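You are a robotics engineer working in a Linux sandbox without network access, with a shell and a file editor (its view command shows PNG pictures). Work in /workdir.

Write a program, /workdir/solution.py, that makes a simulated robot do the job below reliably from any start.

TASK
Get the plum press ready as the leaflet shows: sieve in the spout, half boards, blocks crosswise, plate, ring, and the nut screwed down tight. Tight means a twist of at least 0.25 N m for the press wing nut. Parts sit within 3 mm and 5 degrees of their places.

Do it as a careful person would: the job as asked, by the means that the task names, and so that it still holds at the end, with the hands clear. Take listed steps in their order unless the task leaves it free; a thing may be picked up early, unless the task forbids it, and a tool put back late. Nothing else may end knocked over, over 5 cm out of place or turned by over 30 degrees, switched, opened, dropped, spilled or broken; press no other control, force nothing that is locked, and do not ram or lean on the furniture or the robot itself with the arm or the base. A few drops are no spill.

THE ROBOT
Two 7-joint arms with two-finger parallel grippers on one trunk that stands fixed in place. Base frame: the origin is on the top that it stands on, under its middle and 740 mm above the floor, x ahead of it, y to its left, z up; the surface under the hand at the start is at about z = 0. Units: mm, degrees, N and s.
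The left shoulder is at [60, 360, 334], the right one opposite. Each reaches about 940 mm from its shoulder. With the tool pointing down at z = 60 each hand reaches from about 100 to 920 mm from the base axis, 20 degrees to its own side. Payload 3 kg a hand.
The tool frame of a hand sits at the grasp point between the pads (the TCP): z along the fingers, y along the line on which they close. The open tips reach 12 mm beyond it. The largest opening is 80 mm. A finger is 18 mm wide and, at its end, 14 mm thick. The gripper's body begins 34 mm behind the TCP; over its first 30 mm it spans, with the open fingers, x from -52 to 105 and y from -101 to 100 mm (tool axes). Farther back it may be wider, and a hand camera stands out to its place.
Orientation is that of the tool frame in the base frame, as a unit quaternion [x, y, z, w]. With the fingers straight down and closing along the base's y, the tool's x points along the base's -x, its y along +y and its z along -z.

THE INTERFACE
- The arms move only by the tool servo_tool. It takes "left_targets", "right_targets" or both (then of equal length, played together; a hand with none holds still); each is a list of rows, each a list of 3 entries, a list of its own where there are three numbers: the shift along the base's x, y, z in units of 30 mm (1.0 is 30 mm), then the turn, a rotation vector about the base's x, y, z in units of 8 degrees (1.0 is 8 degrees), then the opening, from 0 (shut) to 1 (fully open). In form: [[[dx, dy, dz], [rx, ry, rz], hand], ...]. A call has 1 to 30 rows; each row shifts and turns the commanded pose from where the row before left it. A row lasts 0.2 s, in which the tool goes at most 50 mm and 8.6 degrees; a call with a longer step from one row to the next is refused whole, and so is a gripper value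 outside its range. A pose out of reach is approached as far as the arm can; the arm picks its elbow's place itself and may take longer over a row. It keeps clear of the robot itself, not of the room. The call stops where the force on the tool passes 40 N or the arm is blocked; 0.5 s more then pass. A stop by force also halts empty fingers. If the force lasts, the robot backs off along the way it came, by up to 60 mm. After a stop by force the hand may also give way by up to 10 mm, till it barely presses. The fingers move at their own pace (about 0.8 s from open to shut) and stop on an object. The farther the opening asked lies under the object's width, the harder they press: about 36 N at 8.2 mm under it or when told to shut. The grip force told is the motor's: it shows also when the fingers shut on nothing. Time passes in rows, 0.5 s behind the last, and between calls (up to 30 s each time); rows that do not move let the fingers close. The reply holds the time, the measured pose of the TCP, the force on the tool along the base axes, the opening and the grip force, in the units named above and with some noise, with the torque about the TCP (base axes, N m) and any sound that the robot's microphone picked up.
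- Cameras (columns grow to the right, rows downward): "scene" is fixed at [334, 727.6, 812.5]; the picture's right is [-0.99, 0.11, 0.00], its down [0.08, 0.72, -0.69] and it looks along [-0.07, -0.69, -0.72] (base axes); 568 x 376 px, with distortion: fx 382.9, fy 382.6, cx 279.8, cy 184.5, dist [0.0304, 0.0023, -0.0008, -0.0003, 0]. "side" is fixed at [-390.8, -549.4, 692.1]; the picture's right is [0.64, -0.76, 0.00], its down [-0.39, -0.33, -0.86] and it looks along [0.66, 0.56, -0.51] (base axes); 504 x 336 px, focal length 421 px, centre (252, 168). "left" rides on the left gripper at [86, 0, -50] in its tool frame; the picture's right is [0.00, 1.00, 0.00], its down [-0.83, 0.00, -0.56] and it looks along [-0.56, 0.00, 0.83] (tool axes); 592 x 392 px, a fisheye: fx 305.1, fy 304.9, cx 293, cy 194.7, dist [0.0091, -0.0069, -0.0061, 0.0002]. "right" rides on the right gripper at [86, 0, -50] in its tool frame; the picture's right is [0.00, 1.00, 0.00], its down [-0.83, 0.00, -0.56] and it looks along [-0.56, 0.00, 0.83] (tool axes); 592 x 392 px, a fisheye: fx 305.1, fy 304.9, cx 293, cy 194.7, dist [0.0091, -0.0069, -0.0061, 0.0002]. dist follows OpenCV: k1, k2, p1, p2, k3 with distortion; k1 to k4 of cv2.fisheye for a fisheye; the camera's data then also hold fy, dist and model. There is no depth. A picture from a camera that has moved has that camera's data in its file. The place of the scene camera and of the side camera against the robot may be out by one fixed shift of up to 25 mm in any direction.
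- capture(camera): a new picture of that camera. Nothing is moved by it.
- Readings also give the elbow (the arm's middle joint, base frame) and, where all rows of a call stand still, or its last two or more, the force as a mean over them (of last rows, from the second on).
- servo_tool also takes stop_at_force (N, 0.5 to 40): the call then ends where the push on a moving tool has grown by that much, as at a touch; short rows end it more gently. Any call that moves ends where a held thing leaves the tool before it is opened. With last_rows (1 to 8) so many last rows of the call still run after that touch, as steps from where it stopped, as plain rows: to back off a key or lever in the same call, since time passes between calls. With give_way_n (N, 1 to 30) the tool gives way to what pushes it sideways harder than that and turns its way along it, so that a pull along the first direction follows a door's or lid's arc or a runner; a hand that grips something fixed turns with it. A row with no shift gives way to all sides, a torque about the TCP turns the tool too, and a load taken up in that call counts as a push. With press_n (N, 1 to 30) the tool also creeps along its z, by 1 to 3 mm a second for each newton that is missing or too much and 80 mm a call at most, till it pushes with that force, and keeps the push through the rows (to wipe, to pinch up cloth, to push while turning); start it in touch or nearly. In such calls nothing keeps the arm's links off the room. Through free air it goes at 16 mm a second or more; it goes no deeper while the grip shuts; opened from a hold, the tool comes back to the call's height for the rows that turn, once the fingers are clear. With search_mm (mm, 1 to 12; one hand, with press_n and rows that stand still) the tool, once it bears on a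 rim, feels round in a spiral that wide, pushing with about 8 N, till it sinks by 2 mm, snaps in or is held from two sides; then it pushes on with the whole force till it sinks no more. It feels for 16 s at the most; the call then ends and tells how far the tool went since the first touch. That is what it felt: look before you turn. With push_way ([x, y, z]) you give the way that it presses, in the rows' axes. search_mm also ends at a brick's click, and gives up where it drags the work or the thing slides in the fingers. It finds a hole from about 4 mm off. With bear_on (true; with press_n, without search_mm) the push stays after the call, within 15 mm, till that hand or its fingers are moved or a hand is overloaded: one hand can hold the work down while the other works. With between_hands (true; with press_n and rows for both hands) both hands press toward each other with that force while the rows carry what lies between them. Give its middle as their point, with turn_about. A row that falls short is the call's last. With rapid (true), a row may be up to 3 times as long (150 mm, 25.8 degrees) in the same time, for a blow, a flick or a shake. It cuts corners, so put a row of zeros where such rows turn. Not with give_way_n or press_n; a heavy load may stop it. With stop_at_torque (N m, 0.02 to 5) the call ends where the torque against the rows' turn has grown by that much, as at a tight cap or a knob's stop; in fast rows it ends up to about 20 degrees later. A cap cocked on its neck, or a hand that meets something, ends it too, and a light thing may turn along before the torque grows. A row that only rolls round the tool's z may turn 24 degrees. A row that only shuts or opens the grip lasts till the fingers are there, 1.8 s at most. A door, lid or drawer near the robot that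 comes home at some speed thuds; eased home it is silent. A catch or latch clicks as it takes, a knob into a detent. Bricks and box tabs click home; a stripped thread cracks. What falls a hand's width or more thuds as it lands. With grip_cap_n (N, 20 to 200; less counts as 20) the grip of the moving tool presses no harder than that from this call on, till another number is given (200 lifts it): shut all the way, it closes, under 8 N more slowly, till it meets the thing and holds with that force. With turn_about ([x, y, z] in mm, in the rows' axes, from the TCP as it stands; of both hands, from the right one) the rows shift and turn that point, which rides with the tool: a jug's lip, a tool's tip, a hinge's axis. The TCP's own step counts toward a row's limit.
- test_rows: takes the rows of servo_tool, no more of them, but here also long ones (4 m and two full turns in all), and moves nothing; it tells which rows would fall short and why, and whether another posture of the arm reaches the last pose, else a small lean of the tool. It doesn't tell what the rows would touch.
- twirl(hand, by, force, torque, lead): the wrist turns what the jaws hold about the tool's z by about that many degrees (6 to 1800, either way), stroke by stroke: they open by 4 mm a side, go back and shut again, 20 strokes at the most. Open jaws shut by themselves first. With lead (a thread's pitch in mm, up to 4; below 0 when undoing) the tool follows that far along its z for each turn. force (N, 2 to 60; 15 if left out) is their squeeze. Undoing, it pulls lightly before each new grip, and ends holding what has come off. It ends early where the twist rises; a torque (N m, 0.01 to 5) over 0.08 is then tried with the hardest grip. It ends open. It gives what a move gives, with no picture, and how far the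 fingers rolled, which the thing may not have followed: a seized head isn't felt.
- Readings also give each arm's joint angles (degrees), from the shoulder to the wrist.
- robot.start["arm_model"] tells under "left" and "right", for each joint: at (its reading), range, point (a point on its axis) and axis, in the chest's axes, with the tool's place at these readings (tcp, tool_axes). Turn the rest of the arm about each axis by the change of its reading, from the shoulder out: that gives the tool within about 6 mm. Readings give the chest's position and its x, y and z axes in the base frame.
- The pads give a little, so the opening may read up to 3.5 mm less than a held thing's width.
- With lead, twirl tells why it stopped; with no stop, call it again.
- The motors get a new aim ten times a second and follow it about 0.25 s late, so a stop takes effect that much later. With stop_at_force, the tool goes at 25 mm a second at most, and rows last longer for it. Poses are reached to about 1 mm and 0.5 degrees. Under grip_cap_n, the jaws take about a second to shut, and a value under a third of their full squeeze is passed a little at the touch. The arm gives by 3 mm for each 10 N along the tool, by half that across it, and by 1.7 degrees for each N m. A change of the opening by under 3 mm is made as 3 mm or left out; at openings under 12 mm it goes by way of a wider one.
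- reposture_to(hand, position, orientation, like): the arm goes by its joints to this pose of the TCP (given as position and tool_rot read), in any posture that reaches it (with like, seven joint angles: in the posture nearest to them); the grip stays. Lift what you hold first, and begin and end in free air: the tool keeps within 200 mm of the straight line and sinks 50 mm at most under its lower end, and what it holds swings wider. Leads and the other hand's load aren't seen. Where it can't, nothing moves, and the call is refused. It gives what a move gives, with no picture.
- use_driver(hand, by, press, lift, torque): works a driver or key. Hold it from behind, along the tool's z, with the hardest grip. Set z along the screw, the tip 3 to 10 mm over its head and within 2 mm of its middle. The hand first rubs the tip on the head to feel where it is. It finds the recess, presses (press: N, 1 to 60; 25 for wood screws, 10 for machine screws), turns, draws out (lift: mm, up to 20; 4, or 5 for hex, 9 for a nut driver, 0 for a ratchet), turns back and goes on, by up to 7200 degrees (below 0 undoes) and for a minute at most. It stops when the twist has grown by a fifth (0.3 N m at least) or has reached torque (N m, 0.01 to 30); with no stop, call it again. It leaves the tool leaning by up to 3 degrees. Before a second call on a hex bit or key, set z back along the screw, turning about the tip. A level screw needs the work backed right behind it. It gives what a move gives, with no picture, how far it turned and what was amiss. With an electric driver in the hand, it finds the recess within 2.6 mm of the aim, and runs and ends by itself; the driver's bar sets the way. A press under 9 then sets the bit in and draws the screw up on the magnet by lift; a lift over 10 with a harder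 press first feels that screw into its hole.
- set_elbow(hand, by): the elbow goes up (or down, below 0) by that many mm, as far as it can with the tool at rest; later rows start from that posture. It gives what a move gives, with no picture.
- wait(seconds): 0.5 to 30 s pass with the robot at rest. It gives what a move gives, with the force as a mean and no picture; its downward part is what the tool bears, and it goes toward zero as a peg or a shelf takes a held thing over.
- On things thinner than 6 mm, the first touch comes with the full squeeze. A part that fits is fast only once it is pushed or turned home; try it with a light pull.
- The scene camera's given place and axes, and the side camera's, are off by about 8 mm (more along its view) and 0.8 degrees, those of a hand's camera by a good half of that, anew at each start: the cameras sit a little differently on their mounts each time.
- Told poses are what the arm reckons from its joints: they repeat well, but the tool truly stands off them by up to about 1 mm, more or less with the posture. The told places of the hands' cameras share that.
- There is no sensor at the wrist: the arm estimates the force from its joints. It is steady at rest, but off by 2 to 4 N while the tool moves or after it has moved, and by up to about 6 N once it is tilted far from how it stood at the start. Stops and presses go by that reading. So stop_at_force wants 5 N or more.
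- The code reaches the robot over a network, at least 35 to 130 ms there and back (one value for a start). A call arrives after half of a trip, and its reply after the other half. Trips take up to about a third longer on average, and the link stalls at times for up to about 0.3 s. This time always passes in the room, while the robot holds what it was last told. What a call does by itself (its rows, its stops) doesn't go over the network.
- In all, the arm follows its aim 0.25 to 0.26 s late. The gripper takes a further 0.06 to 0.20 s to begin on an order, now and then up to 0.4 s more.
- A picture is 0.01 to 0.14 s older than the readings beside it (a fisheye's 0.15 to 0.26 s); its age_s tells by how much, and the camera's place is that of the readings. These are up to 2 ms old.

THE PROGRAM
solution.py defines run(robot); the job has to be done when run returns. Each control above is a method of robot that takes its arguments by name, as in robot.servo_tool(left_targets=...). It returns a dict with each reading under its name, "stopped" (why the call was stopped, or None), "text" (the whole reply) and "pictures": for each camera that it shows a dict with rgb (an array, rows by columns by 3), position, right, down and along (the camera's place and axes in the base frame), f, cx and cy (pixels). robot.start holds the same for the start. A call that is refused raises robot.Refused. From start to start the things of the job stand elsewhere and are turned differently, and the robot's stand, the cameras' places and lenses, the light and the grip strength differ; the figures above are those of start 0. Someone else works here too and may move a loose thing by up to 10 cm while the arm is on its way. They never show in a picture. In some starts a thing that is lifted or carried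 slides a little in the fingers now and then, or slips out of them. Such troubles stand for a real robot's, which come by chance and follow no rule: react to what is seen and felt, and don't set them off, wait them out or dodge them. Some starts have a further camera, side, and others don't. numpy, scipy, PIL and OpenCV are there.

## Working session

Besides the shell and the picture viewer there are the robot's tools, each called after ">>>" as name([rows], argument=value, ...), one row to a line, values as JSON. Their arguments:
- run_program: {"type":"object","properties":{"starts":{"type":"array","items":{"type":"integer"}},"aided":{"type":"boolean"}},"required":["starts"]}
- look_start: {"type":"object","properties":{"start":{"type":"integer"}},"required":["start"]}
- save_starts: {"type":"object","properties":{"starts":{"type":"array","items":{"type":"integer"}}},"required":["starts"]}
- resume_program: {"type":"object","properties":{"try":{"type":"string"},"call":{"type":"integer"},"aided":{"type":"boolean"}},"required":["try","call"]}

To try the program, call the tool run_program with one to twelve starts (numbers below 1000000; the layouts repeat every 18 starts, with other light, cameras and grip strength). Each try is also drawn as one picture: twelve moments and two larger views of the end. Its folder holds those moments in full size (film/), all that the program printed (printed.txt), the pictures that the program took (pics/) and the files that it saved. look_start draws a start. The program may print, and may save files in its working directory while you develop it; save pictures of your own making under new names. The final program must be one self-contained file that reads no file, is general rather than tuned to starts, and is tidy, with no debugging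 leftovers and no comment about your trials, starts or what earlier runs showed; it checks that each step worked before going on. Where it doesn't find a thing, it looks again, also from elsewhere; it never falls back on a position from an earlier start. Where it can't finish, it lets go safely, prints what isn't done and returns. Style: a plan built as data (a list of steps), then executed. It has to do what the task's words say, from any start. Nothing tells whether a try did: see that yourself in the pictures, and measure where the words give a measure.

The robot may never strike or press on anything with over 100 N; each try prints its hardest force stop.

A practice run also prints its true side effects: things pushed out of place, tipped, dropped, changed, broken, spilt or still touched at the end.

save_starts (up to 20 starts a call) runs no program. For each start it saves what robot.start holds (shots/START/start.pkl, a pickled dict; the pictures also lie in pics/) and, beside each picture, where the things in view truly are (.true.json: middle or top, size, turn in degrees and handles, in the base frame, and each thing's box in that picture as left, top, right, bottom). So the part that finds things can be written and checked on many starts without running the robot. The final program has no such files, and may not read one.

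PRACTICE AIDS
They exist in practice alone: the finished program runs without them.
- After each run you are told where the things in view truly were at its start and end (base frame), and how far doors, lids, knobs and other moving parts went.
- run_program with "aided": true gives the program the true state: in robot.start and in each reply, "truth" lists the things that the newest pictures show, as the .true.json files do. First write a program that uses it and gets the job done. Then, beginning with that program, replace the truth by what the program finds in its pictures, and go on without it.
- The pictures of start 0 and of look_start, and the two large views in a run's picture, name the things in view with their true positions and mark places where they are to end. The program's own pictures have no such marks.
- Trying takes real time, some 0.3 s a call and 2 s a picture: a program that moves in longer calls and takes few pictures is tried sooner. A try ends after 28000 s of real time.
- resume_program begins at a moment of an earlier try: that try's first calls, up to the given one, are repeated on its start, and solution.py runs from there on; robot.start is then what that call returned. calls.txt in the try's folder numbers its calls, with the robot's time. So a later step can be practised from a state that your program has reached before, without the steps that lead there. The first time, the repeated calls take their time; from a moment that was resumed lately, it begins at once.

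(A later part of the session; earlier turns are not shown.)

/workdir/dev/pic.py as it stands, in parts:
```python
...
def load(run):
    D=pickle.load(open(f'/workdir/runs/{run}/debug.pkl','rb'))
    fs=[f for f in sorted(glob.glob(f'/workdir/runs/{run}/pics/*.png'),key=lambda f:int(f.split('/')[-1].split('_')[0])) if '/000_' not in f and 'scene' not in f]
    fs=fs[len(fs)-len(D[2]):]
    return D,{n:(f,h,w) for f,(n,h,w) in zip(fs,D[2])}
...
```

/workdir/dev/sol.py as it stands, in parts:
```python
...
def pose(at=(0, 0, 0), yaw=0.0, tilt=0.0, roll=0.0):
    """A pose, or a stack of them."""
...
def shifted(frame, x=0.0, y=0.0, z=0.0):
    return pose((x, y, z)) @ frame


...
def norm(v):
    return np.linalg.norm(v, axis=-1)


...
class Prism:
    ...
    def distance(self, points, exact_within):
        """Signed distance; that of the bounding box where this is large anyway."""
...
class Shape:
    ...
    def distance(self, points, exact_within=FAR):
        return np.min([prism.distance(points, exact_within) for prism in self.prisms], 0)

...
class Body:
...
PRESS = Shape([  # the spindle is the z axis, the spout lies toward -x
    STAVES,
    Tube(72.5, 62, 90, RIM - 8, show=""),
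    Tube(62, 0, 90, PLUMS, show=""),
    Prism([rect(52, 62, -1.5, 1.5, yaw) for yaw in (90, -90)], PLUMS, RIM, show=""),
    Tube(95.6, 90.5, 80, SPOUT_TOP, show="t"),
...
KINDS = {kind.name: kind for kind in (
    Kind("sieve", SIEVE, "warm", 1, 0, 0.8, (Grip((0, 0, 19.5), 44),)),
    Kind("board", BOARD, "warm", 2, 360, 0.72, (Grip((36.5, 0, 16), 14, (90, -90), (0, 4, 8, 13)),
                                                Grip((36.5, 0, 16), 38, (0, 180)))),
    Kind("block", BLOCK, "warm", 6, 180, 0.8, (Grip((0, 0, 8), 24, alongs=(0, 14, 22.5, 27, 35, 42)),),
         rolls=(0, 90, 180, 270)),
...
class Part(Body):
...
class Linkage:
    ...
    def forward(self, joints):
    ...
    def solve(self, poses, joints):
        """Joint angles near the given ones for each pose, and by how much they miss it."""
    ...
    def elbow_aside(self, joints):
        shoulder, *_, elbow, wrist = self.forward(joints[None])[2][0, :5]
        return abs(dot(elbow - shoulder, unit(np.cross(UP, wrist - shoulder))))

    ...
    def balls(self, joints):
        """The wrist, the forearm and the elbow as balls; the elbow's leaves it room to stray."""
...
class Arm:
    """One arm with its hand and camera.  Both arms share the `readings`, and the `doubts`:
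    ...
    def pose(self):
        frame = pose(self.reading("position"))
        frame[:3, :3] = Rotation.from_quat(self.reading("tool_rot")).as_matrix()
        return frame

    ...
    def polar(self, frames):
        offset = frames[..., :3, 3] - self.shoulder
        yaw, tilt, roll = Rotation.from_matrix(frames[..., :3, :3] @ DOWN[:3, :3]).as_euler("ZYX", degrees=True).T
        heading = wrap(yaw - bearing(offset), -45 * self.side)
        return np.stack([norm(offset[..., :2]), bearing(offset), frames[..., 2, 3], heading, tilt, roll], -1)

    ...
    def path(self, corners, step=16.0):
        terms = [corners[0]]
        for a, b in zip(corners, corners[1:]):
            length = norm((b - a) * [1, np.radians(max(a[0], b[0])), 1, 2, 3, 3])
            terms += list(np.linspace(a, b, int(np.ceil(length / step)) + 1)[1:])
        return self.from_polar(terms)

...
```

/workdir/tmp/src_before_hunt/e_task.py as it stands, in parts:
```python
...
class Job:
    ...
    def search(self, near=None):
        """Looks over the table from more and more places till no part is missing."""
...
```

>>> run_program(starts=[144,145,146,147,148,149,150,151,152,155,158,161])

```text
start 144: the program ran to its end; ended at 867 s after 528 calls; force stops 0; side effects: none; picture: runs/034_start144/film.png
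truly, at the start (base frame, mm): half board middle [169.0, -170.0, 14.0], turned -71.0 degrees; half board middle [388.0, -116.0, 14.0], turned -73.0 degrees; notched block middle [140.0, 132.0, 11.0], turned 33.0 degrees; notched block middle [231.0, 238.0, 11.0], turned 0.0 degrees; notched block middle [224.0, 303.0, 11.0], turned 9.0 degrees; notched block middle [288.0, 172.0, 11.0], turned -15.0 degrees; notched block middle [354.0, 246.0, 11.0], turned 3.0 degrees; notched block middle [347.0, 301.0, 11.0], turned 3.0 degrees; pressure plate middle [230.0, -385.0, 11.0], turned -112.0 degrees; thrust ring middle [248.0, -282.0, 5.0], turned -82.0 degrees; juice sieve middle [291.0, -204.0, 15.0], turned -81.0 degrees; press wing nut middle [515.0, -136.0, 12.0], turned -83.0 degrees; press leaflet middle [569.0, 227.0, 133.0], turned -104.0 degrees
truly, at the end (base frame, mm): half board middle [268.0, 1.0, 178.0], turned 89.0 degrees; half board middle [331.0, 0.0, 178.0], turned -91.0 degrees; notched block middle [300.0, 32.0, 223.0], turned 0.0 degrees; notched block middle [267.0, -1.0, 206.0], turned -90.0 degrees; notched block middle [300.0, 32.0, 189.0], turned 0.0 degrees; notched block middle [300.0, -32.0, 223.0], turned -180.0 degrees; notched block middle [332.0, 0.0, 206.0], turned -90.0 degrees; notched block middle [300.0, -32.0, 189.0], turned 0.0 degrees; pressure plate middle [300.0, 0.0, 244.0], turned -19.0 degrees; thrust ring middle [300.0, 0.0, 259.0], turned -37.0 degrees; juice sieve middle [182.0, 0.0, 99.0], turned 89.0 degrees; press wing nut middle [300.0, 0.0, 276.0], turned -30.0 degrees
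The press is ready.

start 145: the program ran to its end; ended at 1977 s after 1299 calls; force stops 0; side effects: none; picture: runs/034_start145/film.png
truly, at the start (base frame, mm): half board middle [170.0, 10.0, 14.0], turned -79.0 degrees; half board middle [373.0, -56.0, 14.0], turned -99.0 degrees; notched block middle [169.0, 235.0, 11.0], turned 12.0 degrees; notched block middle [278.0, 324.0, 11.0], turned 33.0 degrees; notched block middle [182.0, 456.0, 11.0], turned -1.0 degrees; notched block middle [411.0, 310.0, 11.0], turned -42.0 degrees; notched block middle [403.0, 391.0, 11.0], turned 7.0 degrees; notched block middle [382.0, 478.0, 11.0], turned 0.0 degrees; pressure plate middle [174.0, -208.0, 11.0], turned -59.0 degrees; thrust ring middle [429.0, -202.0, 5.0], turned -99.0 degrees; juice sieve middle [585.0, -20.0, 15.0], turned -70.0 degrees; press wing nut middle [459.0, 45.0, 12.0], turned -94.0 degrees; press leaflet middle [590.0, 341.0, 133.0], turned -90.0 degrees
truly, at the end (base frame, mm): half board middle [319.0, 149.0, 178.0], turned 90.0 degrees; half board middle [382.0, 149.0, 178.0], turned -90.0 degrees; notched block middle [351.0, 182.0, 223.0], turned 0.0 degrees; notched block middle [319.0, 150.0, 206.0], turned -90.0 degrees; notched block middle [350.0, 182.0, 189.0], turned 0.0 degrees; notched block middle [350.0, 117.0, 223.0], turned 0.0 degrees; notched block middle [350.0, 118.0, 189.0], turned 0.0 degrees; notched block middle [382.0, 150.0, 206.0], turned -90.0 degrees; pressure plate middle [351.0, 150.0, 244.0], turned -29.0 degrees; thrust ring middle [350.0, 150.0, 259.0], turned -53.0 degrees; juice sieve middle [233.0, 150.0, 99.0], turned 35.0 degrees; press wing nut middle [350.0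, 150.0, 276.0], turned -23.0 degrees
near half board: the board slipped out of the hand
layer 3, block 1: the block was not caught
layer 3, block 1: an earlier step has to be done again
layer 1, block 2: the part had to change its hold
layer 1, block 2: an earlier step has to be done again
layer 1, block 1: the part had to change its hold
layer 1, block 1: the part had to change its hold
layer 1, block 1: the part had to change its hold
layer 2, block 1: the block slipped out of the hand
layer 2, block 2: the block slipped out of the hand
layer 2, block 2: the part had to change its hold
layer 2, block 2: the part had to change its hold
layer 2, block 2: the part had to change its hold
layer 2, block 2: the part had to change its hold
layer 2, block 2: the part had to change its hold
layer 2, block 2: the part had to change its hold
layer 2, block 2: the part had to change its hold
layer 2, block 2: the part had to change its hold
layer 2, block 2: the block slipped out of the hand
layer 3, block 2: the block had to be drawn into the open
layer 3, block 2: the block has shifted
The press is ready.

start 146: the program ran to its end; ended at 786 s after 505 calls; force stops 0; side effects: none; picture: runs/034_start146/film.png
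truly, at the start (base frame, mm): half board middle [216.0, -247.0, 14.0], turned -80.0 degrees; half board middle [347.0, -150.0, 14.0], turned -103.0 degrees; notched block middle [138.0, 115.0, 11.0], turned 19.0 degrees; notched block middle [162.0, 200.0, 11.0], turned 7.0 degrees; notched block middle [192.0, 292.0, 11.0], turned 41.0 degrees; notched block middle [339.0, 105.0, 11.0], turned 4.0 degrees; notched block middle [332.0, 220.0, 11.0], turned -13.0 degrees; notched block middle [423.0, 291.0, 11.0], turned 4.0 degrees; pressure plate middle [241.0, -381.0, 11.0], turned -84.0 degrees; thrust ring middle [346.0, -370.0, 5.0], turned -110.0 degrees; juice sieve middle [513.0, -247.0, 15.0], turned -117.0 degrees; press wing nut middle [473.0, -110.0, 12.0], turned -107.0 degrees; press leaflet middle [611.0, 182.0, 133.0], turned -90.0 degrees
truly, at the end (base frame, mm): half board middle [331.0, 0.0, 178.0], turned -90.0 degrees; half board middle [269.0, 1.0, 178.0], turned 90.0 degrees; notched block middle [299.0, -33.0, 223.0], turned 180.0 degrees; notched block middle [267.0, 0.0, 206.0], turned -90.0 degrees; notched block middle [332.0, 0.0, 206.0], turned -91.0 degrees; notched block middle [299.0, 31.0, 223.0], turned 0.0 degrees; notched block middle [299.0, -31.0, 189.0], turned 0.0 degrees; notched block middle [301.0, 32.0, 189.0], turned 0.0 degrees; pressure plate middle [300.0, 0.0, 244.0], turned 20.0 degrees; thrust ring middle [300.0, -1.0, 259.0], turned -50.0 degrees; juice sieve middle [183.0, 0.0, 99.0], turned 33.0 degrees; press wing nut middle [300.0, 0.0, 275.0], turned -47.0 degrees
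The press is ready.

start 147: the program ran to its end; ended at 801 s after 520 calls; force stops 0; side effects: none; picture: runs/034_start147/film.png
truly, at the start (base frame, mm): half board middle [218.0, -268.0, 14.0], turned -60.0 degrees; half board middle [362.0, -184.0, 14.0], turned -113.0 degrees; notched block middle [251.0, 105.0, 11.0], turned -26.0 degrees; notched block middle [219.0, 198.0, 11.0], turned -9.0 degrees; notched block middle [199.0, 273.0, 11.0], turned -1.0 degrees; notched block middle [433.0, 126.0, 11.0], turned -4.0 degrees; notched block middle [346.0, 189.0, 11.0], turned 20.0 degrees; notched block middle [358.0, 293.0, 11.0], turned 24.0 degrees; pressure plate middle [276.0, -448.0, 11.0], turned -113.0 degrees; thrust ring middle [382.0, -362.0, 5.0], turned -63.0 degrees; juice sieve middle [472.0, -276.0, 15.0], turned -125.0 degrees; press wing nut middle [500.0, -180.0, 12.0], turned -101.0 degrees; press leaflet middle [651.0, 182.0, 133.0], turned -74.0 degrees
truly, at the end (base frame, mm): half board middle [381.0, -50.0, 178.0], turned -89.0 degrees; half board middle [319.0, -50.0, 178.0], turned 90.0 degrees; notched block middle [349.0, -18.0, 223.0], turned 180.0 degrees; notched block middle [319.0, -49.0, 206.0], turned -90.0 degrees; notched block middle [350.0, -82.0, 223.0], turned 0.0 degrees; notched block middle [350.0, -18.0, 189.0], turned 0.0 degrees; notched block middle [382.0, -50.0, 206.0], turned -90.0 degrees; notched block middle [350.0, -82.0, 189.0], turned 0.0 degrees; pressure plate middle [350.0, -50.0, 244.0], turned -52.0 degrees; thrust ring middle [350.0, -50.0, 259.0], turned -18.0 degrees; juice sieve middle [233.0, -49.0, 99.0], turned 43.0 degrees; press wing nut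 middle [350.0, -50.0, 275.0], turned -55.0 degrees
sieve in the spout: the sieve is not where it was
near half board: the part had to change its hold
The press is ready.

start 148: the program ran to its end; ended at 1090 s after 744 calls; force stops 0; side effects: none; picture: runs/034_start148/film.png
truly, at the start (base frame, mm): half board middle [230.0, -96.0, 14.0], turned -126.0 degrees; half board middle [402.0, -123.0, 14.0], turned -99.0 degrees; notched block middle [271.0, 218.0, 11.0], turned 25.0 degrees; notched block middle [252.0, 302.0, 11.0], turned -4.0 degrees; notched block middle [284.0, 395.0, 11.0], turned -31.0 degrees; notched block middle [497.0, 121.0, 11.0], turned 18.0 degrees; notched block middle [419.0, 213.0, 11.0], turned -7.0 degrees; notched block middle [426.0, 364.0, 11.0], turned 23.0 degrees; pressure plate middle [218.0, -278.0, 11.0], turned -95.0 degrees; thrust ring middle [434.0, -306.0, 5.0], turned -57.0 degrees; juice sieve middle [510.0, -222.0, 15.0], turned -93.0 degrees; press wing nut middle [530.0, -105.0, 12.0], turned -54.0 degrees; press leaflet middle [632.0, 393.0, 133.0], turned -98.0 degrees
truly, at the end (base frame, mm): half board middle [318.0, 51.0, 178.0], turned 89.0 degrees; half board middle [381.0, 51.0, 178.0], turned -90.0 degrees; notched block middle [350.0, 17.0, 223.0], turned 0.0 degrees; notched block middle [351.0, 18.0, 189.0], turned 0.0 degrees; notched block middle [382.0, 50.0, 206.0], turned -89.0 degrees; notched block middle [318.0, 50.0, 206.0], turned -90.0 degrees; notched block middle [350.0, 82.0, 223.0], turned 180.0 degrees; notched block middle [350.0, 82.0, 189.0], turned 0.0 degrees; pressure plate middle [350.0, 50.0, 244.0], turned -65.0 degrees; juice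 sieve middle [232.0, 51.0, 99.0], turned 21.0 degrees; press wing nut middle [350.0, 50.0, 276.0], turned 54.0 degrees; press leaflet middle [632.0, 393.0, 133.0], turned -98.0 degrees
near half board: the part had to change its hold
layer 2, block 2: the block was not caught
layer 2, block 2: the block slipped out of the hand
layer 2, block 2: the part had to change its hold
layer 2, block 2: the block slipped out of the hand
layer 3, block 2: the part had to change its hold
nut on the spindle: the nut slipped out of the hand
The press is ready.

start 149: the program ran to its end; ended at 944 s after 578 calls; force stops 0; side effects: none; picture: runs/034_start149/film.png
truly, at the start (base frame, mm): half board middle [178.0, -127.0, 14.0], turned -89.0 degrees; half board middle [312.0, -180.0, 14.0], turned -87.0 degrees; notched block middle [214.0, 93.0, 11.0], turned -10.0 degrees; notched block middle [203.0, 166.0, 11.0], turned -18.0 degrees; notched block middle [207.0, 259.0, 11.0], turned -22.0 degrees; notched block middle [394.0, 114.0, 11.0], turned 14.0 degrees; notched block middle [355.0, 213.0, 11.0], turned -4.0 degrees; notched block middle [368.0, 322.0, 11.0], turned 18.0 degrees; pressure plate middle [222.0, -374.0, 11.0], turned -109.0 degrees; thrust ring middle [369.0, -309.0, 5.0], turned -72.0 degrees; juice sieve middle [394.0, -200.0, 15.0], turned -103.0 degrees; press wing nut middle [479.0, -135.0, 12.0], turned -89.0 degrees; press leaflet middle [645.0, 360.0, 133.0], turned -104.0 degrees
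truly, at the end (base frame, mm): half board middle [318.0, 0.0, 178.0], turned 89.0 degrees; half board middle [381.0, 0.0, 178.0], turned -90.0 degrees; notched block middle [350.0, 33.0, 223.0], turned 179.0 degrees; notched block middle [350.0, -32.0, 223.0], turned -1.0 degrees; notched block middle [382.0, 0.0, 206.0], turned -90.0 degrees; notched block middle [317.0, 0.0, 206.0], turned -91.0 degrees; notched block middle [350.0, 32.0, 189.0], turned 0.0 degrees; notched block middle [349.0, -33.0, 189.0], turned 0.0 degrees; pressure plate middle [350.0, 0.0, 244.0], turned -46.0 degrees; thrust ring middle [349.0, 0.0, 259.0], turned -43.0 degrees; juice sieve middle [233.0, 0.0, 99.0], turned 47.0 degrees; press wing nut middle [350.0, 0.0, 276.0], turned -40.0 degrees; press leaflet middle [645.0, 360.0, 133.0], turned -104.0 degrees
near half board: the part had to change its hold
layer 2, block 1: the block slipped out of the hand
nut screwed down tight: the nut is not yet down and tight
The press is ready.

start 150: the program ran to its end; ended at 835 s after 497 calls; force stops 0; side effects: none; picture: runs/034_start150/film.png
truly, at the start (base frame, mm): half board middle [216.0, 2.0, 14.0], turned -99.0 degrees; half board middle [336.0, -24.0, 14.0], turned -63.0 degrees; notched block middle [221.0, 306.0, 11.0], turned 10.0 degrees; notched block middle [239.0, 380.0, 11.0], turned -5.0 degrees; notched block middle [281.0, 500.0, 11.0], turned -33.0 degrees; notched block middle [411.0, 325.0, 11.0], turned -23.0 degrees; notched block middle [397.0, 400.0, 11.0], turned -6.0 degrees; notched block middle [410.0, 474.0, 11.0], turned 6.0 degrees; pressure plate middle [131.0, -160.0, 11.0], turned -118.0 degrees; thrust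 ring middle [258.0, -179.0, 5.0], turned -94.0 degrees; juice sieve middle [330.0, -165.0, 15.0], turned -98.0 degrees; press wing nut middle [451.0, -45.0, 12.0], turned -77.0 degrees; press leaflet middle [634.0, 327.0, 133.0], turned -75.0 degrees
truly, at the end (base frame, mm): half board middle [382.0, 150.0, 178.0], turned -91.0 degrees; half board middle [318.0, 150.0, 178.0], turned 90.0 degrees; notched block middle [351.0, 182.0, 223.0], turned 0.0 degrees; notched block middle [318.0, 150.0, 206.0], turned -90.0 degrees; notched block middle [382.0, 150.0, 206.0], turned -91.0 degrees; notched block middle [350.0, 118.0, 223.0], turned -1.0 degrees; notched block middle [350.0, 117.0, 189.0], turned 0.0 degrees; notched block middle [351.0, 182.0, 189.0], turned 0.0 degrees; pressure plate middle [350.0, 150.0, 244.0], turned -73.0 degrees; thrust ring middle [350.0, 150.0, 259.0], turned -79.0 degrees; juice sieve middle [233.0, 150.0, 99.0], turned 52.0 degrees; press wing nut middle [350.0, 150.0, 276.0], turned -124.0 degrees
layer 3, block 1: the block had to be drawn into the open
layer 3, block 2: the block had to be drawn into the open
layer 3, block 2: the block has shifted
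The press is ready.

start 151: the program ran to its end; ended at 924 s after 536 calls; force stops 0; side effects: none; picture: runs/034_start151/film.png
truly, at the start (base frame, mm): half board middle [145.0, 31.0, 14.0], turned -58.0 degrees; half board middle [445.0, 11.0, 14.0], turned -98.0 degrees; notched block middle [187.0, 254.0, 11.0], turned 31.0 degrees; notched block middle [279.0, 337.0, 11.0], turned -15.0 degrees; notched block middle [221.0, 398.0, 11.0], turned -1.0 degrees; notched block middle [409.0, 285.0, 11.0], turned -18.0 degrees; notched block middle [384.0, 398.0, 11.0], turned 4.0 degrees; notched block middle [381.0, 483.0, 11.0], turned 19.0 degrees; pressure plate middle [143.0, -163.0, 11.0], turned -78.0 degrees; thrust ring middle [292.0, -139.0, 5.0], turned -108.0 degrees; juice sieve middle [442.0, -154.0, 15.0], turned -89.0 degrees; press wing nut middle [561.0, 98.0, 12.0], turned -94.0 degrees; press leaflet middle [650.0, 465.0, 133.0], turned -102.0 degrees
truly, at the end (base frame, mm): half board middle [319.0, 151.0, 178.0], turned 90.0 degrees; half board middle [381.0, 150.0, 178.0], turned -90.0 degrees; notched block middle [350.0, 117.0, 223.0], turned 0.0 degrees; notched block middle [318.0, 150.0, 206.0], turned -90.0 degrees; notched block middle [383.0, 149.0, 206.0], turned -90.0 degrees; notched block middle [350.0, 182.0, 223.0], turned 0.0 degrees; notched block middle [350.0, 182.0, 189.0], turned 0.0 degrees; notched block middle [350.0, 118.0, 189.0], turned 0.0 degrees; pressure plate middle [350.0, 150.0, 244.0], turned -48.0 degrees; thrust ring middle [350.0, 151.0, 259.0], turned -109.0 degrees; juice sieve middle [233.0, 150.0, 99.0], turned 30.0 degrees; press wing nut middle [350.0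, 150.0, 276.0], turned -23.0 degrees; press leaflet middle [650.0, 465.0, 133.0], turned -102.0 degrees
near half board: the part had to change its hold
layer 2, block 2: the part had to change its hold
layer 3, block 1: the block had to be drawn into the open
layer 3, block 2: the block had to be drawn into the open
The press is ready.

start 152: the program ran to its end; ended at 755 s after 484 calls; force stops 0; side effects: none; picture: runs/034_start152/film.png
truly, at the start (base frame, mm): half board middle [198.0, -227.0, 14.0], turned -98.0 degrees; half board middle [304.0, -229.0, 14.0], turned -117.0 degrees; notched block middle [219.0, 60.0, 11.0], turned -26.0 degrees; notched block middle [172.0, 184.0, 11.0], turned -11.0 degrees; notched block middle [269.0, 278.0, 11.0], turned -19.0 degrees; notched block middle [404.0, 76.0, 11.0], turned 24.0 degrees; notched block middle [318.0, 173.0, 11.0], turned 14.0 degrees; notched block middle [421.0, 274.0, 11.0], turned 4.0 degrees; pressure plate middle [231.0, -380.0, 11.0], turned -80.0 degrees; thrust ring middle [414.0, -246.0, 5.0], turned -99.0 degrees; juice sieve middle [551.0, -332.0, 15.0], turned -79.0 degrees; press wing nut middle [495.0, -246.0, 12.0], turned -91.0 degrees; press leaflet middle [618.0, 265.0, 133.0], turned -81.0 degrees
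truly, at the end (base frame, mm): half board middle [319.0, -51.0, 178.0], turned 90.0 degrees; half board middle [382.0, -50.0, 178.0], turned -91.0 degrees; notched block middle [350.0, -18.0, 223.0], turned 180.0 degrees; notched block middle [349.0, -82.0, 223.0], turned 0.0 degrees; notched block middle [318.0, -50.0, 206.0], turned -90.0 degrees; notched block middle [350.0, -18.0, 189.0], turned 0.0 degrees; notched block middle [350.0, -82.0, 189.0], turned 0.0 degrees; notched block middle [382.0, -50.0, 206.0], turned -90.0 degrees; pressure plate middle [351.0, -51.0, 244.0], turned -20.0 degrees; thrust ring middle [350.0, -50.0, 259.0], turned -24.0 degrees; juice sieve middle [232.0, -50.0, 99.0], turned 101.0 degrees; press wing nut middle [350.0, -50.0, 276.0], turned -29.0 degrees; press leaflet middle [618.0, 265.0, 133.0], turned -81.0 degrees
The press is ready.

start 155: the program ran to its end; ended at 880 s after 526 calls; force stops 0; side effects: none; picture: runs/034_start155/film.png
truly, at the start (base frame, mm): half board middle [178.0, -275.0, 14.0], turned -87.0 degrees; half board middle [455.0, -330.0, 14.0], turned -98.0 degrees; notched block middle [376.0, -27.0, 11.0], turned 10.0 degrees; notched block middle [212.0, 62.0, 11.0], turned 9.0 degrees; notched block middle [147.0, 118.0, 11.0], turned -4.0 degrees; notched block middle [404.0, 31.0, 11.0], turned -3.0 degrees; notched block middle [282.0, 113.0, 11.0], turned 2.0 degrees; notched block middle [295.0, 198.0, 11.0], turned 36.0 degrees; pressure plate middle [162.0, -485.0, 11.0], turned -74.0 degrees; thrust ring middle [318.0, -483.0, 5.0], turned -114.0 degrees; juice sieve middle [370.0, -392.0, 15.0], turned -75.0 degrees; press wing nut middle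 [573.0, -261.0, 12.0], turned -69.0 degrees; press leaflet middle [623.0, 27.0, 133.0], turned -90.0 degrees
truly, at the end (base frame, mm): half board middle [319.0, -151.0, 178.0], turned 90.0 degrees; half board middle [382.0, -150.0, 178.0], turned -89.0 degrees; notched block middle [350.0, -117.0, 223.0], turned 0.0 degrees; notched block middle [382.0, -150.0, 206.0], turned -90.0 degrees; notched block middle [317.0, -149.0, 206.0], turned -91.0 degrees; notched block middle [349.0, -182.0, 223.0], turned 0.0 degrees; notched block middle [350.0, -118.0, 189.0], turned 0.0 degrees; notched block middle [349.0, -183.0, 189.0], turned 0.0 degrees; pressure plate middle [350.0, -150.0, 244.0], turned 31.0 degrees; thrust ring middle [351.0, -150.0, 259.0], turned -54.0 degrees; juice sieve middle [233.0, -150.0, 99.0], turned 90.0 degrees; press wing nut middle [350.0, -150.0, 276.0], turned -38.0 degrees
near half board: the board had to be drawn into the open
near half board: the board is not where it was
near half board: the board had to be drawn into the open
The press is ready.

start 158: the program ran to its end; ended at 1094 s after 602 calls; force stops 0; side effects: none; picture: runs/034_start158/film.png
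truly, at the start (base frame, mm): half board middle [248.0, -25.0, 14.0], turned -122.0 degrees; half board middle [357.0, -64.0, 14.0], turned -87.0 degrees; notched block middle [193.0, 248.0, 11.0], turned -29.0 degrees; notched block middle [277.0, 339.0, 11.0], turned -23.0 degrees; notched block middle [217.0, 416.0, 11.0], turned 0.0 degrees; notched block middle [472.0, 205.0, 11.0], turned 25.0 degrees; notched block middle [464.0, 318.0, 11.0], turned -13.0 degrees; notched block middle [377.0, 441.0, 11.0], turned -21.0 degrees; pressure plate middle [159.0, -155.0, 11.0], turned -90.0 degrees; thrust ring middle [288.0, -167.0, 5.0], turned -75.0 degrees; juice sieve middle [463.0, -26.0, 15.0], turned -79.0 degrees; press wing nut middle [471.0, 56.0, 12.0], turned -73.0 degrees
truly, at the end (base frame, mm): half board middle [318.0, 150.0, 178.0], turned 91.0 degrees; half board middle [381.0, 149.0, 178.0], turned -90.0 degrees; notched block middle [349.0, 182.0, 223.0], turned 180.0 degrees; notched block middle [350.0, 118.0, 223.0], turned 0.0 degrees; notched block middle [382.0, 150.0, 206.0], turned -90.0 degrees; notched block middle [318.0, 150.0, 206.0], turned -90.0 degrees; notched block middle [350.0, 182.0, 189.0], turned 0.0 degrees; notched block middle [349.0, 117.0, 189.0], turned 0.0 degrees; pressure plate middle [350.0, 150.0, 244.0], turned -42.0 degrees; thrust ring middle [350.0, 150.0, 259.0], turned -45.0 degrees; juice sieve middle [233.0, 150.0, 99.0], turned -4.0 degrees; press wing nut middle [350.0, 150.0, 276.0], turned -37.0 degrees
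layer 3, block 1: the part had to change its hold
layer 3, block 2: the block can't be got at
layer 3, block 2: the block had to be drawn into the open
layer 3, block 2: the block is not where it was
layer 3, block 2: the block had to be drawn into the open
layer 3, block 2: the block has shifted
layer 3, block 2: the part had to change its hold
The press is ready.

start 161: the program ran to its end; ended at 832 s after 525 calls; force stops 0; side effects: none; picture: runs/034_start161/film.png
truly, at the start (base frame, mm): half board middle [235.0, -282.0, 14.0], turned -82.0 degrees; half board middle [350.0, -213.0, 14.0], turned -104.0 degrees; notched block middle [254.0, 83.0, 11.0], turned 19.0 degrees; notched block middle [180.0, 171.0, 11.0], turned -22.0 degrees; notched block middle [162.0, 261.0, 11.0], turned 10.0 degrees; notched block middle [407.0, 91.0, 11.0], turned 15.0 degrees; notched block middle [379.0, 173.0, 11.0], turned 30.0 degrees; notched block middle [307.0, 281.0, 11.0], turned -4.0 degrees; pressure plate middle [265.0, -425.0, 11.0], turned -102.0 degrees; thrust ring middle [368.0, -335.0, 5.0], turned -124.0 degrees; juice sieve middle [567.0, -257.0, 15.0], turned -79.0 degrees; press wing nut middle [466.0, -229.0, 12.0], turned -61.0 degrees; press leaflet middle [691.0, 193.0, 133.0], turned -87.0 degrees
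truly, at the end (base frame, mm): half board middle [381.0, -50.0, 178.0], turned -90.0 degrees; half board middle [318.0, -51.0, 178.0], turned 90.0 degrees; notched block middle [350.0, -17.0, 223.0], turned 180.0 degrees; notched block middle [317.0, -50.0, 206.0], turned -90.0 degrees; notched block middle [350.0, -82.0, 223.0], turned 0.0 degrees; notched block middle [382.0, -50.0, 206.0], turned -90.0 degrees; notched block middle [350.0, -18.0, 189.0], turned 0.0 degrees; notched block middle [350.0, -82.0, 189.0], turned 0.0 degrees; pressure plate middle [350.0, -50.0, 244.0], turned -43.0 degrees; thrust ring middle [349.0, -50.0, 259.0], turned -109.0 degrees; juice sieve middle [233.0, -50.0, 99.0], turned 71.0 degrees; press wing nut middle [350.0, -50.0, 276.0], turned 60.0 degrees
layer 3, block 2: the block had to be drawn into the open
layer 3, block 2: the block is not where it was
The press is ready.
```

```bash
cd /workdir; awk '/STEP nut screwed/{c++} c>=1' runs/034_start149/debug.txt | grep -v "jaws\|slide" | cut -c1-330; echo; grep -A1 "ERROR ring\|fit ring" runs/034_start148/debug.txt | tail -6 | cut -c1-160; grep -h "held up" runs/034_*/debug.txt | wc -l; grep -c ELBOW runs/034_*/debug.txt | tr '\n' ' ' | sed 's/runs.034_start//g; s/.debug.txt//g'
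```

```text
[482 722] STEP nut screwed down tight
[486 728]   travel right [462.  51. 335. 129.   0.   0.] err [ 0.3 -0.2 -0.  -0.2 -0.3  0. ] q [  38.  -15.   12.  134.    3.   60. -132.]
[488 729]    fit nut  0.67 moved [-1.1 -0.5  0.7 -0.3  0.   0.8] at [349.6   0.4 273.4] pic 488 
[488 729]    fit press  0.87 moved [ 0.5  0.6 -0.4  0.   0.   0.1] at [350.5   0.7  -0.4] pic 488 
[551 878]   STOPPED servo_tool stopped in row 6 (right hand): the torque grew by the amount asked; the commanded pose is now the measured one [('right', array([350.,  -0., 281.]), array([ 37., -11.,  14., 139.,   4.,  52., -96.]))]
[553 882]   twirl {'hand': 'right', 'by': 20, 'force': 60, 'torque': 0.5, 'lead': 1.75} {'stopped': None, 'right_position': [350.6, -1.1, 280.9], 'right_wrist_force': [-0.5, 1.0, 1.0], 'right_torque': [-0.07, -0.05, -0.18], 'right_width': 72.7, 'fingers rolled': 20.0, 'strokes': 2} t: 896.4
[557 900]    fit nut  0.74 moved [-0.4  2.2 -1.5  0.5  0.2 18.6] at [350.2   1.1 262.4] pic 557 best of 2
[557 900]    fit press  0.88 moved [ 0.7  0.6  0.   0.   0.  -0. ] at [350.7   0.6   0. ] pic 557 
[557 900] SETBACK Setback('the nut is not yet down and tight')
[557 900] STEP nut screwed down tight
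[560 907]   travel right [420. -25. 400.  25.  20.   0.] err [ 0.  -0.2 -0.1  0.2  0.  -0. ] q [ -8. -13. -12. 120.  -9.  92. -18.]
[564 914]   travel left [462. -51. 324. 105.  -0.   0.] err [-1.   0.7 -0.3 -0.1  0.2 -0.3] q [ 40. -14.  11. 136.   3.  59. 102.]
[566 915]    fit nut  0.73 moved [ 0.1 -0.5 -0.  -0.  -0.   0.2] at [350.3   0.5 262.4] pic 566 
[566 915]    fit press  0.89 moved [-0.2 -0.3  0.2  0.   0.  -0. ] at [349.8  -0.2   0.2] pic 566 
[569 919]   STOPPED servo_tool stopped in row 2 (left hand): the torque grew by the amount asked; the commanded pose is now the measured one [('left', array([350.,   0., 280.]), array([ 40., -11.,  12., 139.,   3.,  52., 101.]))]
[571 922]   twirl {'hand': 'left', 'by': 20, 'force': 60, 'torque': 0.5, 'lead': 1.75} {'stopped': 'the twist at the wrist rose to the torque asked for', 'left_position': [350.5, 0.4, 279.4], 'left_wrist_force': [0.5, -0.4, -0.7], 'left_torque': [0.02, 0.17, -0.31], 'left_width': 73.1, 'fingers rolled': 1.0, 'strokes': 2} t: 934
[571 922]   STOPPED twirl the twist at the wrist rose to the torque asked for []
[575 938]    fit nut  0.69 moved [-0.3  0.   0.2  0.2  0.3  1.1] at [350.2   0.5 262.6] pic 575 
[575 938]    fit press  0.86 moved [-0.2 -0.1  0.1  0.   0.  -0. ] at [349.8  -0.    0.1] pic 575 
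[575 938] STEP hands clear
[578 944]   travel left [420.  25. 400. -25.  20.   0.] err [-0.1  0.4 -0.3  0.  -0.1  0.2] q [ 16. -16. -34. 120. -14.  92. -14.]
[578 944] END cpu 92

[586 822] STEP nut on the spindle
--
[643 880]    fit ring  0.93 moved [ 0.   0.5 -0.3  0.   0.   0. ] at [349.7  51.1 254.2]  pic 627
[643 880]    fit press  0.89 moved [ 1.   1.6 -0.1  0.   0.   0.2] at [350.3  51.   -0.1] pic 627 
[643 880]   ERROR ring 1.0 [-0.6  0.2 -0.7  0.3 -0.1 45.3]
[643 880]    fit plate  0.88 moved [ 0.   0.4 -0.3  0.   0.   0. ] at [350.3  50.6 233.1]  pic 627
0
144:5 145:7 146:1 147:0 148:11 149:4 150:1 151:1 152:0 155:1 158:1 161:0 
```

```bash
cd /workdir && awk '/STEP layer 3, block 1/{c++} c>=1' runs/034_start145/debug.txt | head -62 | grep -v "travel\|jaws" | cut -c1-150
```

```text
[301 437] STEP layer 3, block 1
[306 452]   REACH left [314.  -3.  24. -39.   0.   0.] opening 37.002506532743496
[306 452]   GRASP 13.0 ('block [411. 310.  11.] tilt 0', np.float64(24.0), np.float64(31.5))
[308 453]    fit block  0.82 moved [-0.3  1.1  0.1  0.   0.   0.1] at [410.3 310.7   0.1] pic 308 
[310 454]   STOPPED servo_tool stopped in row 5 (left hand): the arm was blocked (forearm on something outside); the commanded pose is now the measure
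[310 455]   slide left err [ 1.7 -0.3 16.4  0.1 -0.2  0. ] F [-0.3  0.4  0.1] w 37.3 stopped in row 5 (left hand): the arm was blocked (forearm on som
[311 455]   STOPPED servo_tool stopped in row 2 (left hand): the arm was blocked (forearm on something outside); the commanded pose is now the measure
[311 456]   slide left err [ 2.3 -0.3 16.2  0.1 -0.5  0. ] F [-1.   0.9  0.5] w 37.3 stopped in row 2 (left hand): the arm was blocked (forearm on som
[312 457]   FORGET block [410. 311.  11.] tilt 0
[312 457] SETBACK Setback('the block was not caught')
[312 457] STEP layer 3, block 1
[313 459]   INSPECT [410. 311.  11.] ['block']
[334 476]   STRAY block block [410. 310.  11.] tilt 0 248 []
[334 476]    fit block  0.42 moved [3.6 1.8 0.1 0.  0.  0.8] at [321.2 151.6 195.1]  pic 318
[334 476]   UNDO block [318. 150. 206.] tilt 0
[334 476]   FORGET block [318. 150. 206.] tilt 0
[334 476]    fit block  0.91 moved [ 1.5 -2.4  0.4 -0.  -0.   0.4] at [384.  147.2 195. ]  pic 318
[334 476]    fit press  0.81 moved [0.3 0.2 0.1 0.  0.  0.2] at [350.3 150.2   0.1] pic 318 
[334 476]   ERROR block 3.5 [   1.7   -3.1   -0.1    0.3   -0.5 -179.8]
[334 476]   UNDO block [383. 150. 206.] tilt 0
[334 476]    fit block  0.65 moved [ 1.1 -3.1  0.2  0.  -0.   0.2] at [352.2 179.1 178.2]  pic 318
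[334 476]    fit press  0.81 moved [0.3 0.2 0.1 0.  0.  0.2] at [350.3 150.2   0.1] pic 318 
[334 476]   ERROR block 3.7 [ 2.  -3.   0.1 -0.2  0.3  0.2]
[334 476]   UNDO block [351. 182. 189.] tilt 0
[334 476]    fit sieve  0.98 moved [-0.  -1.4  0.2  0.   0.   0. ] at [233.  150.   83.3]  pic 318
[334 476]    fit press  0.81 moved [0.3 0.2 0.2 0.  0.  0.2] at [350.3 150.2   0.2] pic 318 
[334 476]   ERROR sieve 0.9 [ -0.5   0.2  -0.8   0.3  -0.1 104.5]
[334 476]    fit nut  0.84 moved [-0.2 -1.6 -0.2  0.   0.   0.1] at [459.   44.1  -0. ]  pic 318
[334 476]    fit block  0.92 moved [ 0.  -0.   0.1 -0.   0.   0. ] at [410.5 309.5   0.2]  pic 318
[334 476]    fit block  0.92 moved [ 0.6 -1.  -0.1  0.   0.  -0.2] at [168.9 234.6  -0.1]  pic 318
[334 476]   STRAY block block [321. 141. 206.] tilt 1 149 []
[334 476] SETBACK Setback('an earlier step has to be done again')
[334 476] STEP layer 1, block 2
[337 492]   REACH left [372. -45. 218. -45.  52.  -1.] opening 37.0
[337 492]   GRASP 13.0 ('block [321. 141. 206.] tilt 1', np.int64(24), np.float64(25.7))
[339 493]    fit block  0.96 moved [ 0.1 -0.5 -0.3 -0.3  0.2  0.1] at [320.9 140.7 194.8] pic 339 
[341 496]   slide left err [ 0.2  0.3 -0.3 -0.1  0.3  0.1] F [ 0.2 -1.   1.6] w 36.9 None
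[345 502]    fit block  0.93 moved [ 0.7 -1.2 -3.6 -4.2 -0.2  0. ] at [321.6 139.9 291.2] pic 345 best of 5
[349 524]   REACH left [298.  36.  23.  53.  56.  -0.] opening None
[351 525]    fit block  0.99 moved [ 0.7  0.   0.5 -0.1 -0.1  0.1] at [300.3 489.5  45.6] pic 351 
[353 526]   STOPPED servo_tool stopped in row 6 (left hand): the force on the tool changed by as much as was asked; the commanded pose now lies on the
[353 529]   slide left err [ 0.5 -0.3  1.5  0.2 -0.3 -0.2] F [0.9 0.6 1. ] w 23.4 stopped in row 6 (left hand): the force on the tool changed by as mu
[355 532]   SET_ASIDE True
[355 532] SETBACK Setback('the part had to change its hold')
[355 532] STEP layer 1, block 2
[356 533]   INSPECT [350. 150.   0.] []
```

View /workdir/runs/034_start148/film.png

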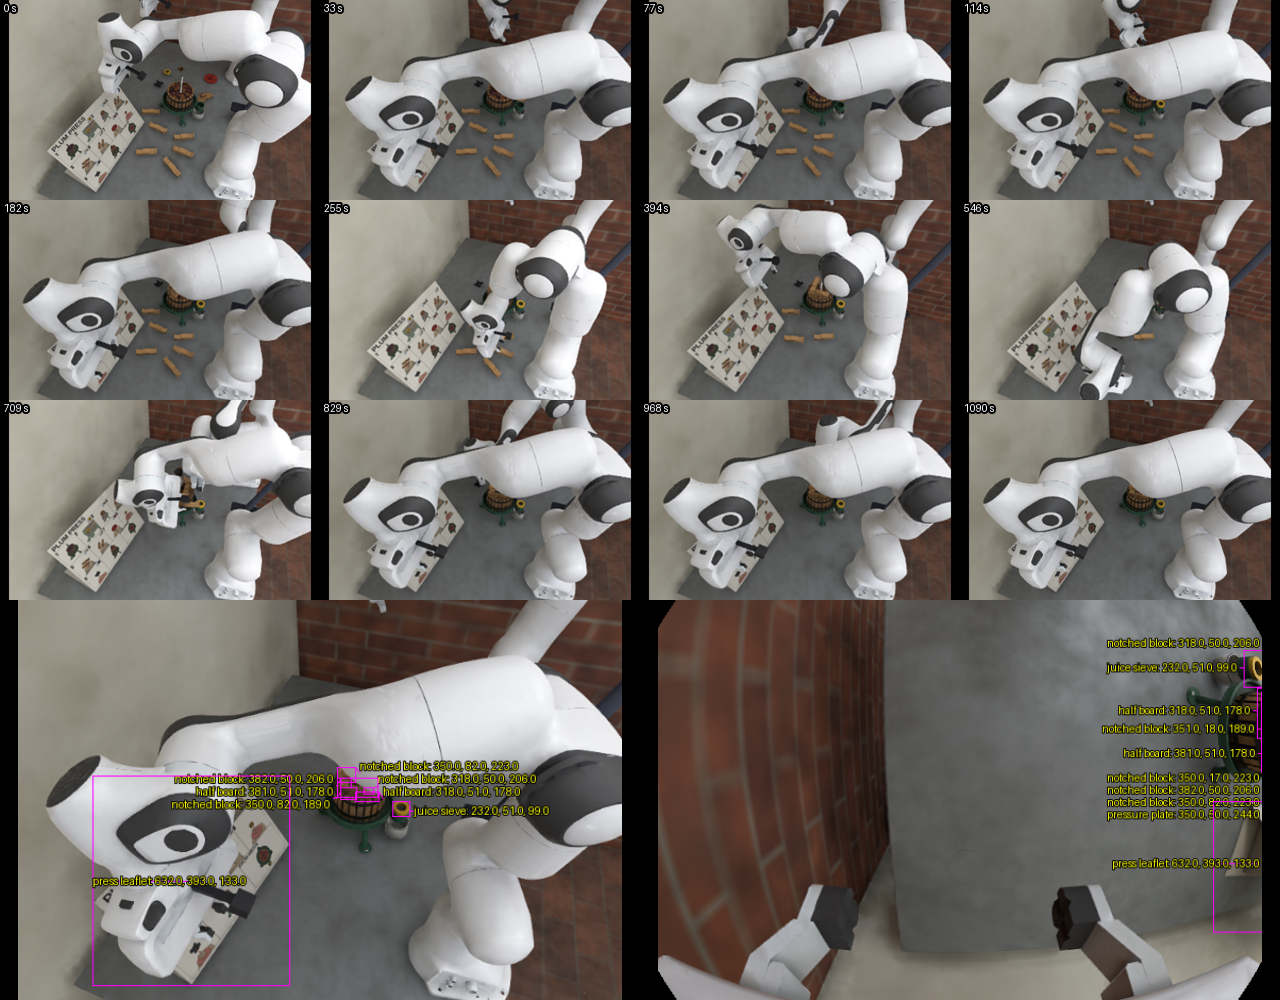

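```bash
cd /workdir && grep "^\[30[2-9] \|^\[31[01] " runs/034_start145/debug.txt | grep "travel\|STOPPED\|ELBOW" | sed 's/the commanded pose is now the measured one//' | cut -c1-250; grep -h "forearm\|was blocked" runs/0[23]*/debug.txt | grep STOPPED | sed 's/.*hand): //; s/; the commanded.*one / /' | cut -c1-200 | sort | uniq -c | sort -rn | grep -v "near the robot" | head -20; grep -B7 "not caught" runs/034_start148/debug.txt | cut -c1-170
```

```text
[306 452]   travel left [314.  -3.  69. -39.   0.   0.] err [-0.  -0.1  0.4  0.1 -0.2  0.1] q [ 29.   3. -24. 170.   6.   8. -42.]
[310 454]   STOPPED servo_tool stopped in row 5 (left hand): the arm was blocked (forearm on something outside);  [('left', array([375., 343.,  40.]), array([ 19.,  11.,  -7., 167.,  31.,   2., -61.]))]
[311 455]   STOPPED servo_tool stopped in row 2 (left hand): the arm was blocked (forearm on something outside);  [('left', array([376., 343.,  40.]), array([ 18.,  11.,  -6., 167.,  32.,   2., -61.]))]
      1 the arm was blocked (forearm on something outside); the commanded pose is now the measured one
      1 the arm was blocked (forearm on something outside) [('left', array([376., 343.,  40.]), array([ 18.,  11.,  -6., 167.,  32.,   2., -61.]))]
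      1 the arm was blocked (forearm on something outside) [('left', array([375., 343.,  40.]), array([ 19.,  11.,  -7., 167.,  31.,   2., -61.]))]
[265 376]   REACH left [425. -21.  22.  14.  20.   0.] opening 37.0
[265 376]   GRASP 13.0 ('block [419. 212.  11.] tilt 0', np.int64(24), np.float64(13.5))
[267 378]    fit block  0.99 moved [-0.4  0.9 -0.   0.   0.  -0. ] at [418.6 212.5  -0. ] pic 267 
[269 380]   slide left err [ 0.1 -0.4  0.3  0.3 -0.2 -0.1] F [-0.2  1.8  2.3] w 37.2 None
[270 382]   jaws 0 -> 0.0 F [-0.2  1.6  2. ]
[271 383]   jaws 37.0 -> 37.0 F [-0.3  1.6  2.1]
[272 384]   FORGET block [419. 212.  11.] tilt 0
[272 384] SETBACK Setback('the block was not caught')
```

```bash
cd /workdir && cat > tmp/arm145.py <<'E'
import sys,re,pickle,types; sys.path.insert(0,'/workdir/dev')
from sol import *
np.set_printoptions(precision=0,suppress=True,linewidth=200)
S=pickle.load(open('/workdir/shots/0/start.pkl','rb')); arm=Arm(types.SimpleNamespace(start=S),'left',dict(S),[])
D=pickle.load(open('/workdir/runs/034_start145/debug.pkl','rb')); st=[x for x in D[1] if x[1]=='layer 3, block 1'][0][2]
bodies=[Body(PRESS,st['press'])]+[Part(KINDS[e[0]].shape,e[1],KINDS[e[0]]) for t,e in st['done'] if e]
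txt=open('/workdir/runs/034_start145/debug.txt').read()
q=np.array(re.search(r"\[310 .*STOPPED.*array\(\[.*?\]\), array\(\[(.*?)\]\)",txt)[1].split(','),float)
tcp,turn,p,ax=arm.linkage.forward(q[None]); print('q',q,'aside',arm.linkage.elbow_aside(q),'tcp',tcp,'\nwrist',p[0,4],p[0,5],p[0,6],'elbow',p[0,3],'pitch',100*ax[0,5],'fore',100*ax[0,4])
def show(q):
    B=arm.linkage.balls(q[None])[0]
    for b in B: print(b,np.array([x.distance(b[None,:3],b[3])[0] for x in bodies]))
show(q)
T=pose(tcp[0]); T[:3,:3]=turn[0]; terms=arm.polar(T[None])
seeds=np.tile([0.0,15,0,125,0,50,0],(1,1)); seeds[:,[0,2,6]]=terms[:,[1,1,3]]*[-.5,-.45,.9]
qn=arm.linkage.solve(T[None],seeds)[0][0]; print('nominal',qn); show(qn)
E
python tmp/arm145.py
```

```text
q [ 19.  11.  -7. 167.  31.   2. -61.] aside 8.05329643599335 tcp [[377. 341.  42.]] 
wrist [292. 312. 248.] [292. 312. 248.] [376. 341. 142.] elbow [196. 323. 629.] pitch [-32.  95.   0.] fore [ -4.  -2. 100.]
[270. 378. 248.  66.] [108. 177. 129. 111. 188. 126. 140. 116.]
[315. 246. 248.  66.] [ 14.  99.  22.  15.  58.   5.  12. -12.]
[292. 312. 248.  66.] [ 51. 129.  65.  57. 121.  61.  73.  49.]
[273. 314. 324.  66.] [111. 187. 120. 103. 157. 108. 118.  93.]
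[254. 316. 400.  66.] [ 63. 254. 188. 170. 211. 173. 180. 156.]
[225. 320. 514.  66.] [173. 361. 299. 281. 308. 281. 286. 264.]
[196. 323. 629. 150.] [202. 389. 328. 311. 331. 309. 314. 293.]
nominal [  4.  10.  -1. 168.  -4.   1. -36.]
[296. 419. 248.  66.] [ 84. 215. 158. 150. 227. 164. 166. 154.]
[280. 280. 248.  66.] [ 34. 107.  57.  33.  92.  34.  57.  22.]
[288. 350. 248.  66.] [ 83. 156.  97.  84. 159.  97. 106.  86.]
[270. 350. 325.  66.] [133. 208. 144. 127. 188. 136. 144. 121.]
[252. 351. 401.  66.] [ 79. 271. 206. 189. 236. 193. 199. 177.]
[225. 352. 516.  66.] [183. 374. 310. 293. 326. 294. 299. 278.]
[197. 353. 630. 150.] [209. 399. 337. 320. 345. 319. 323. 303.]
```

```bash
cd /workdir && cat > tmp/dev_stats.py <<'E'
import sys,re,glob,pickle,types; sys.path.insert(0,'/workdir/dev')
from sol import *
np.set_printoptions(precision=0,suppress=True,linewidth=200)
S=pickle.load(open('/workdir/shots/0/start.pkl','rb')); A={h:Arm(types.SimpleNamespace(start=S),h,dict(S),[]) for h in ('left','right')}
R=[]
for h,arm in A.items():
    Q=[]
    for d in sorted(glob.glob('/workdir/runs/03[024]_start*')):
        txt=open(d+'/debug.txt').read()
        Q+=[np.array(m[1].split(),float) for m in re.finditer(r'travel '+h+r' \[.*?\] err .* q \[(.*?)\]',txt)]
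        Q+=[np.array(m[1].split(','),float) for m in re.finditer(r"STOPPED.*\('"+h+r"', array\(\[.*?\]\), array\(\[(.*?)\]\)",txt)]
    Q=np.array(Q); tcp,turn,p,ax=arm.linkage.forward(Q); T=pose(tcp); T[:,:3,:3]=turn; terms=arm.polar(T)
    seeds=np.tile([0.0,15,0,125,0,50,0],(len(Q),1)); seeds[:,[0,2,6]]=arm.side*terms[:,[1,1,3]]*[-.5,-.45,.9]
    N,miss=arm.linkage.solve(T,seeds)
    dv=norm(arm.linkage.balls(Q)[...,:3]-arm.linkage.balls(N)[...,:3])
    R.append(np.c_[N[:,5],dv[:,:3].max(1),dv[:,3],dv[:,4],tcp[:,2],miss])
R=np.vstack(R); R=R[R[:,5]<2]
for name,sel in (('low',R[:,4]<150),('high',R[:,4]>=150)):
  for a,b in ((-5,10),(10,20),(20,30),(30,45),(45,60),(60,90),(90,220)):
    r=R[sel&(R[:,0]>=a)&(R[:,0]<b)]
    if len(r): print(name,a,b,len(r),'wrist',np.quantile(r[:,1],[.5,.9,.98,1]),'fore.2',np.quantile(r[:,2],[.5,.9,1]),'fore.4',np.quantile(r[:,3],[.5,.9,1]))
arm=A['left']; q=np.array([29.,3,-24,170,6,8,-42]); tcp,turn,_,_=arm.linkage.forward(q[None]); T=pose(tcp[0]); T[:3,:3]=turn[0]
for z in range(5,46,5): q=arm.linkage.solve(shifted(T,z=-z)[None],q[None])[0][0]; print(z,q)
print(arm.linkage.low,arm.linkage.high)
E
python tmp/dev_stats.py
```

```text
low -5 10 10 wrist [10. 72. 72. 73.] fore.2 [10. 64. 64.] fore.4 [13. 73. 73.]
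low 10 20 8 wrist [10. 47. 61. 65.] fore.2 [10. 43. 62.] fore.4 [13. 50. 74.]
low 20 30 24 wrist [ 8. 35. 65. 77.] fore.2 [14. 35. 80.] fore.4 [ 18.  47. 100.]
low 30 45 148 wrist [ 3. 38. 40. 41.] fore.2 [ 3. 42. 54.] fore.4 [ 5. 53. 82.]
low 45 60 229 wrist [ 3. 13. 34. 41.] fore.2 [ 3. 17. 55.] fore.4 [ 5. 25. 81.]
low 60 90 120 wrist [ 3. 12. 19. 28.] fore.2 [ 4. 16. 37.] fore.4 [ 5. 24. 51.]
low 90 220 3 wrist [1. 2. 2. 2.] fore.2 [2. 2. 3.] fore.4 [2. 3. 4.]
high 20 30 1 wrist [1. 1. 1. 1.] fore.2 [1. 1. 1.] fore.4 [2. 2. 2.]
high 30 45 21 wrist [ 6. 15. 22. 22.] fore.2 [ 9. 23. 26.] fore.4 [12. 34. 39.]
high 45 60 61 wrist [ 2. 12. 29. 50.] fore.2 [ 3. 15. 61.] fore.4 [ 4. 20. 83.]
high 60 90 675 wrist [ 2. 10. 24. 40.] fore.2 [ 2. 13. 53.] fore.4 [ 3. 19. 74.]
high 90 220 862 wrist [ 2. 10. 23. 39.] fore.2 [ 2. 13. 48.] fore.4 [ 3. 19. 69.]
5 [ 28.   5. -22. 170.  11.   7. -45.]
10 [ 26.   6. -19. 169.  15.   6. -48.]
15 [ 24.   7. -15. 169.  19.   5. -51.]
20 [ 22.   9. -12. 168.  22.   4. -53.]
25 [ 19.  10.  -9. 168.  24.   3. -55.]
30 [ 16.  12.  -6. 167.  26.   2. -56.]
35 [ 14.  13.  -3. 167.  27.   1. -57.]
40 [ 12.  14.  -1. 167.  28.  -0. -58.]
45 [ 10.  16.   1. 166.  28.  -1. -59.]
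[-164.  -99. -164.    6. -164.  -33. -209.] [164.  99. 164. 174. 164. 179. 119.]
```

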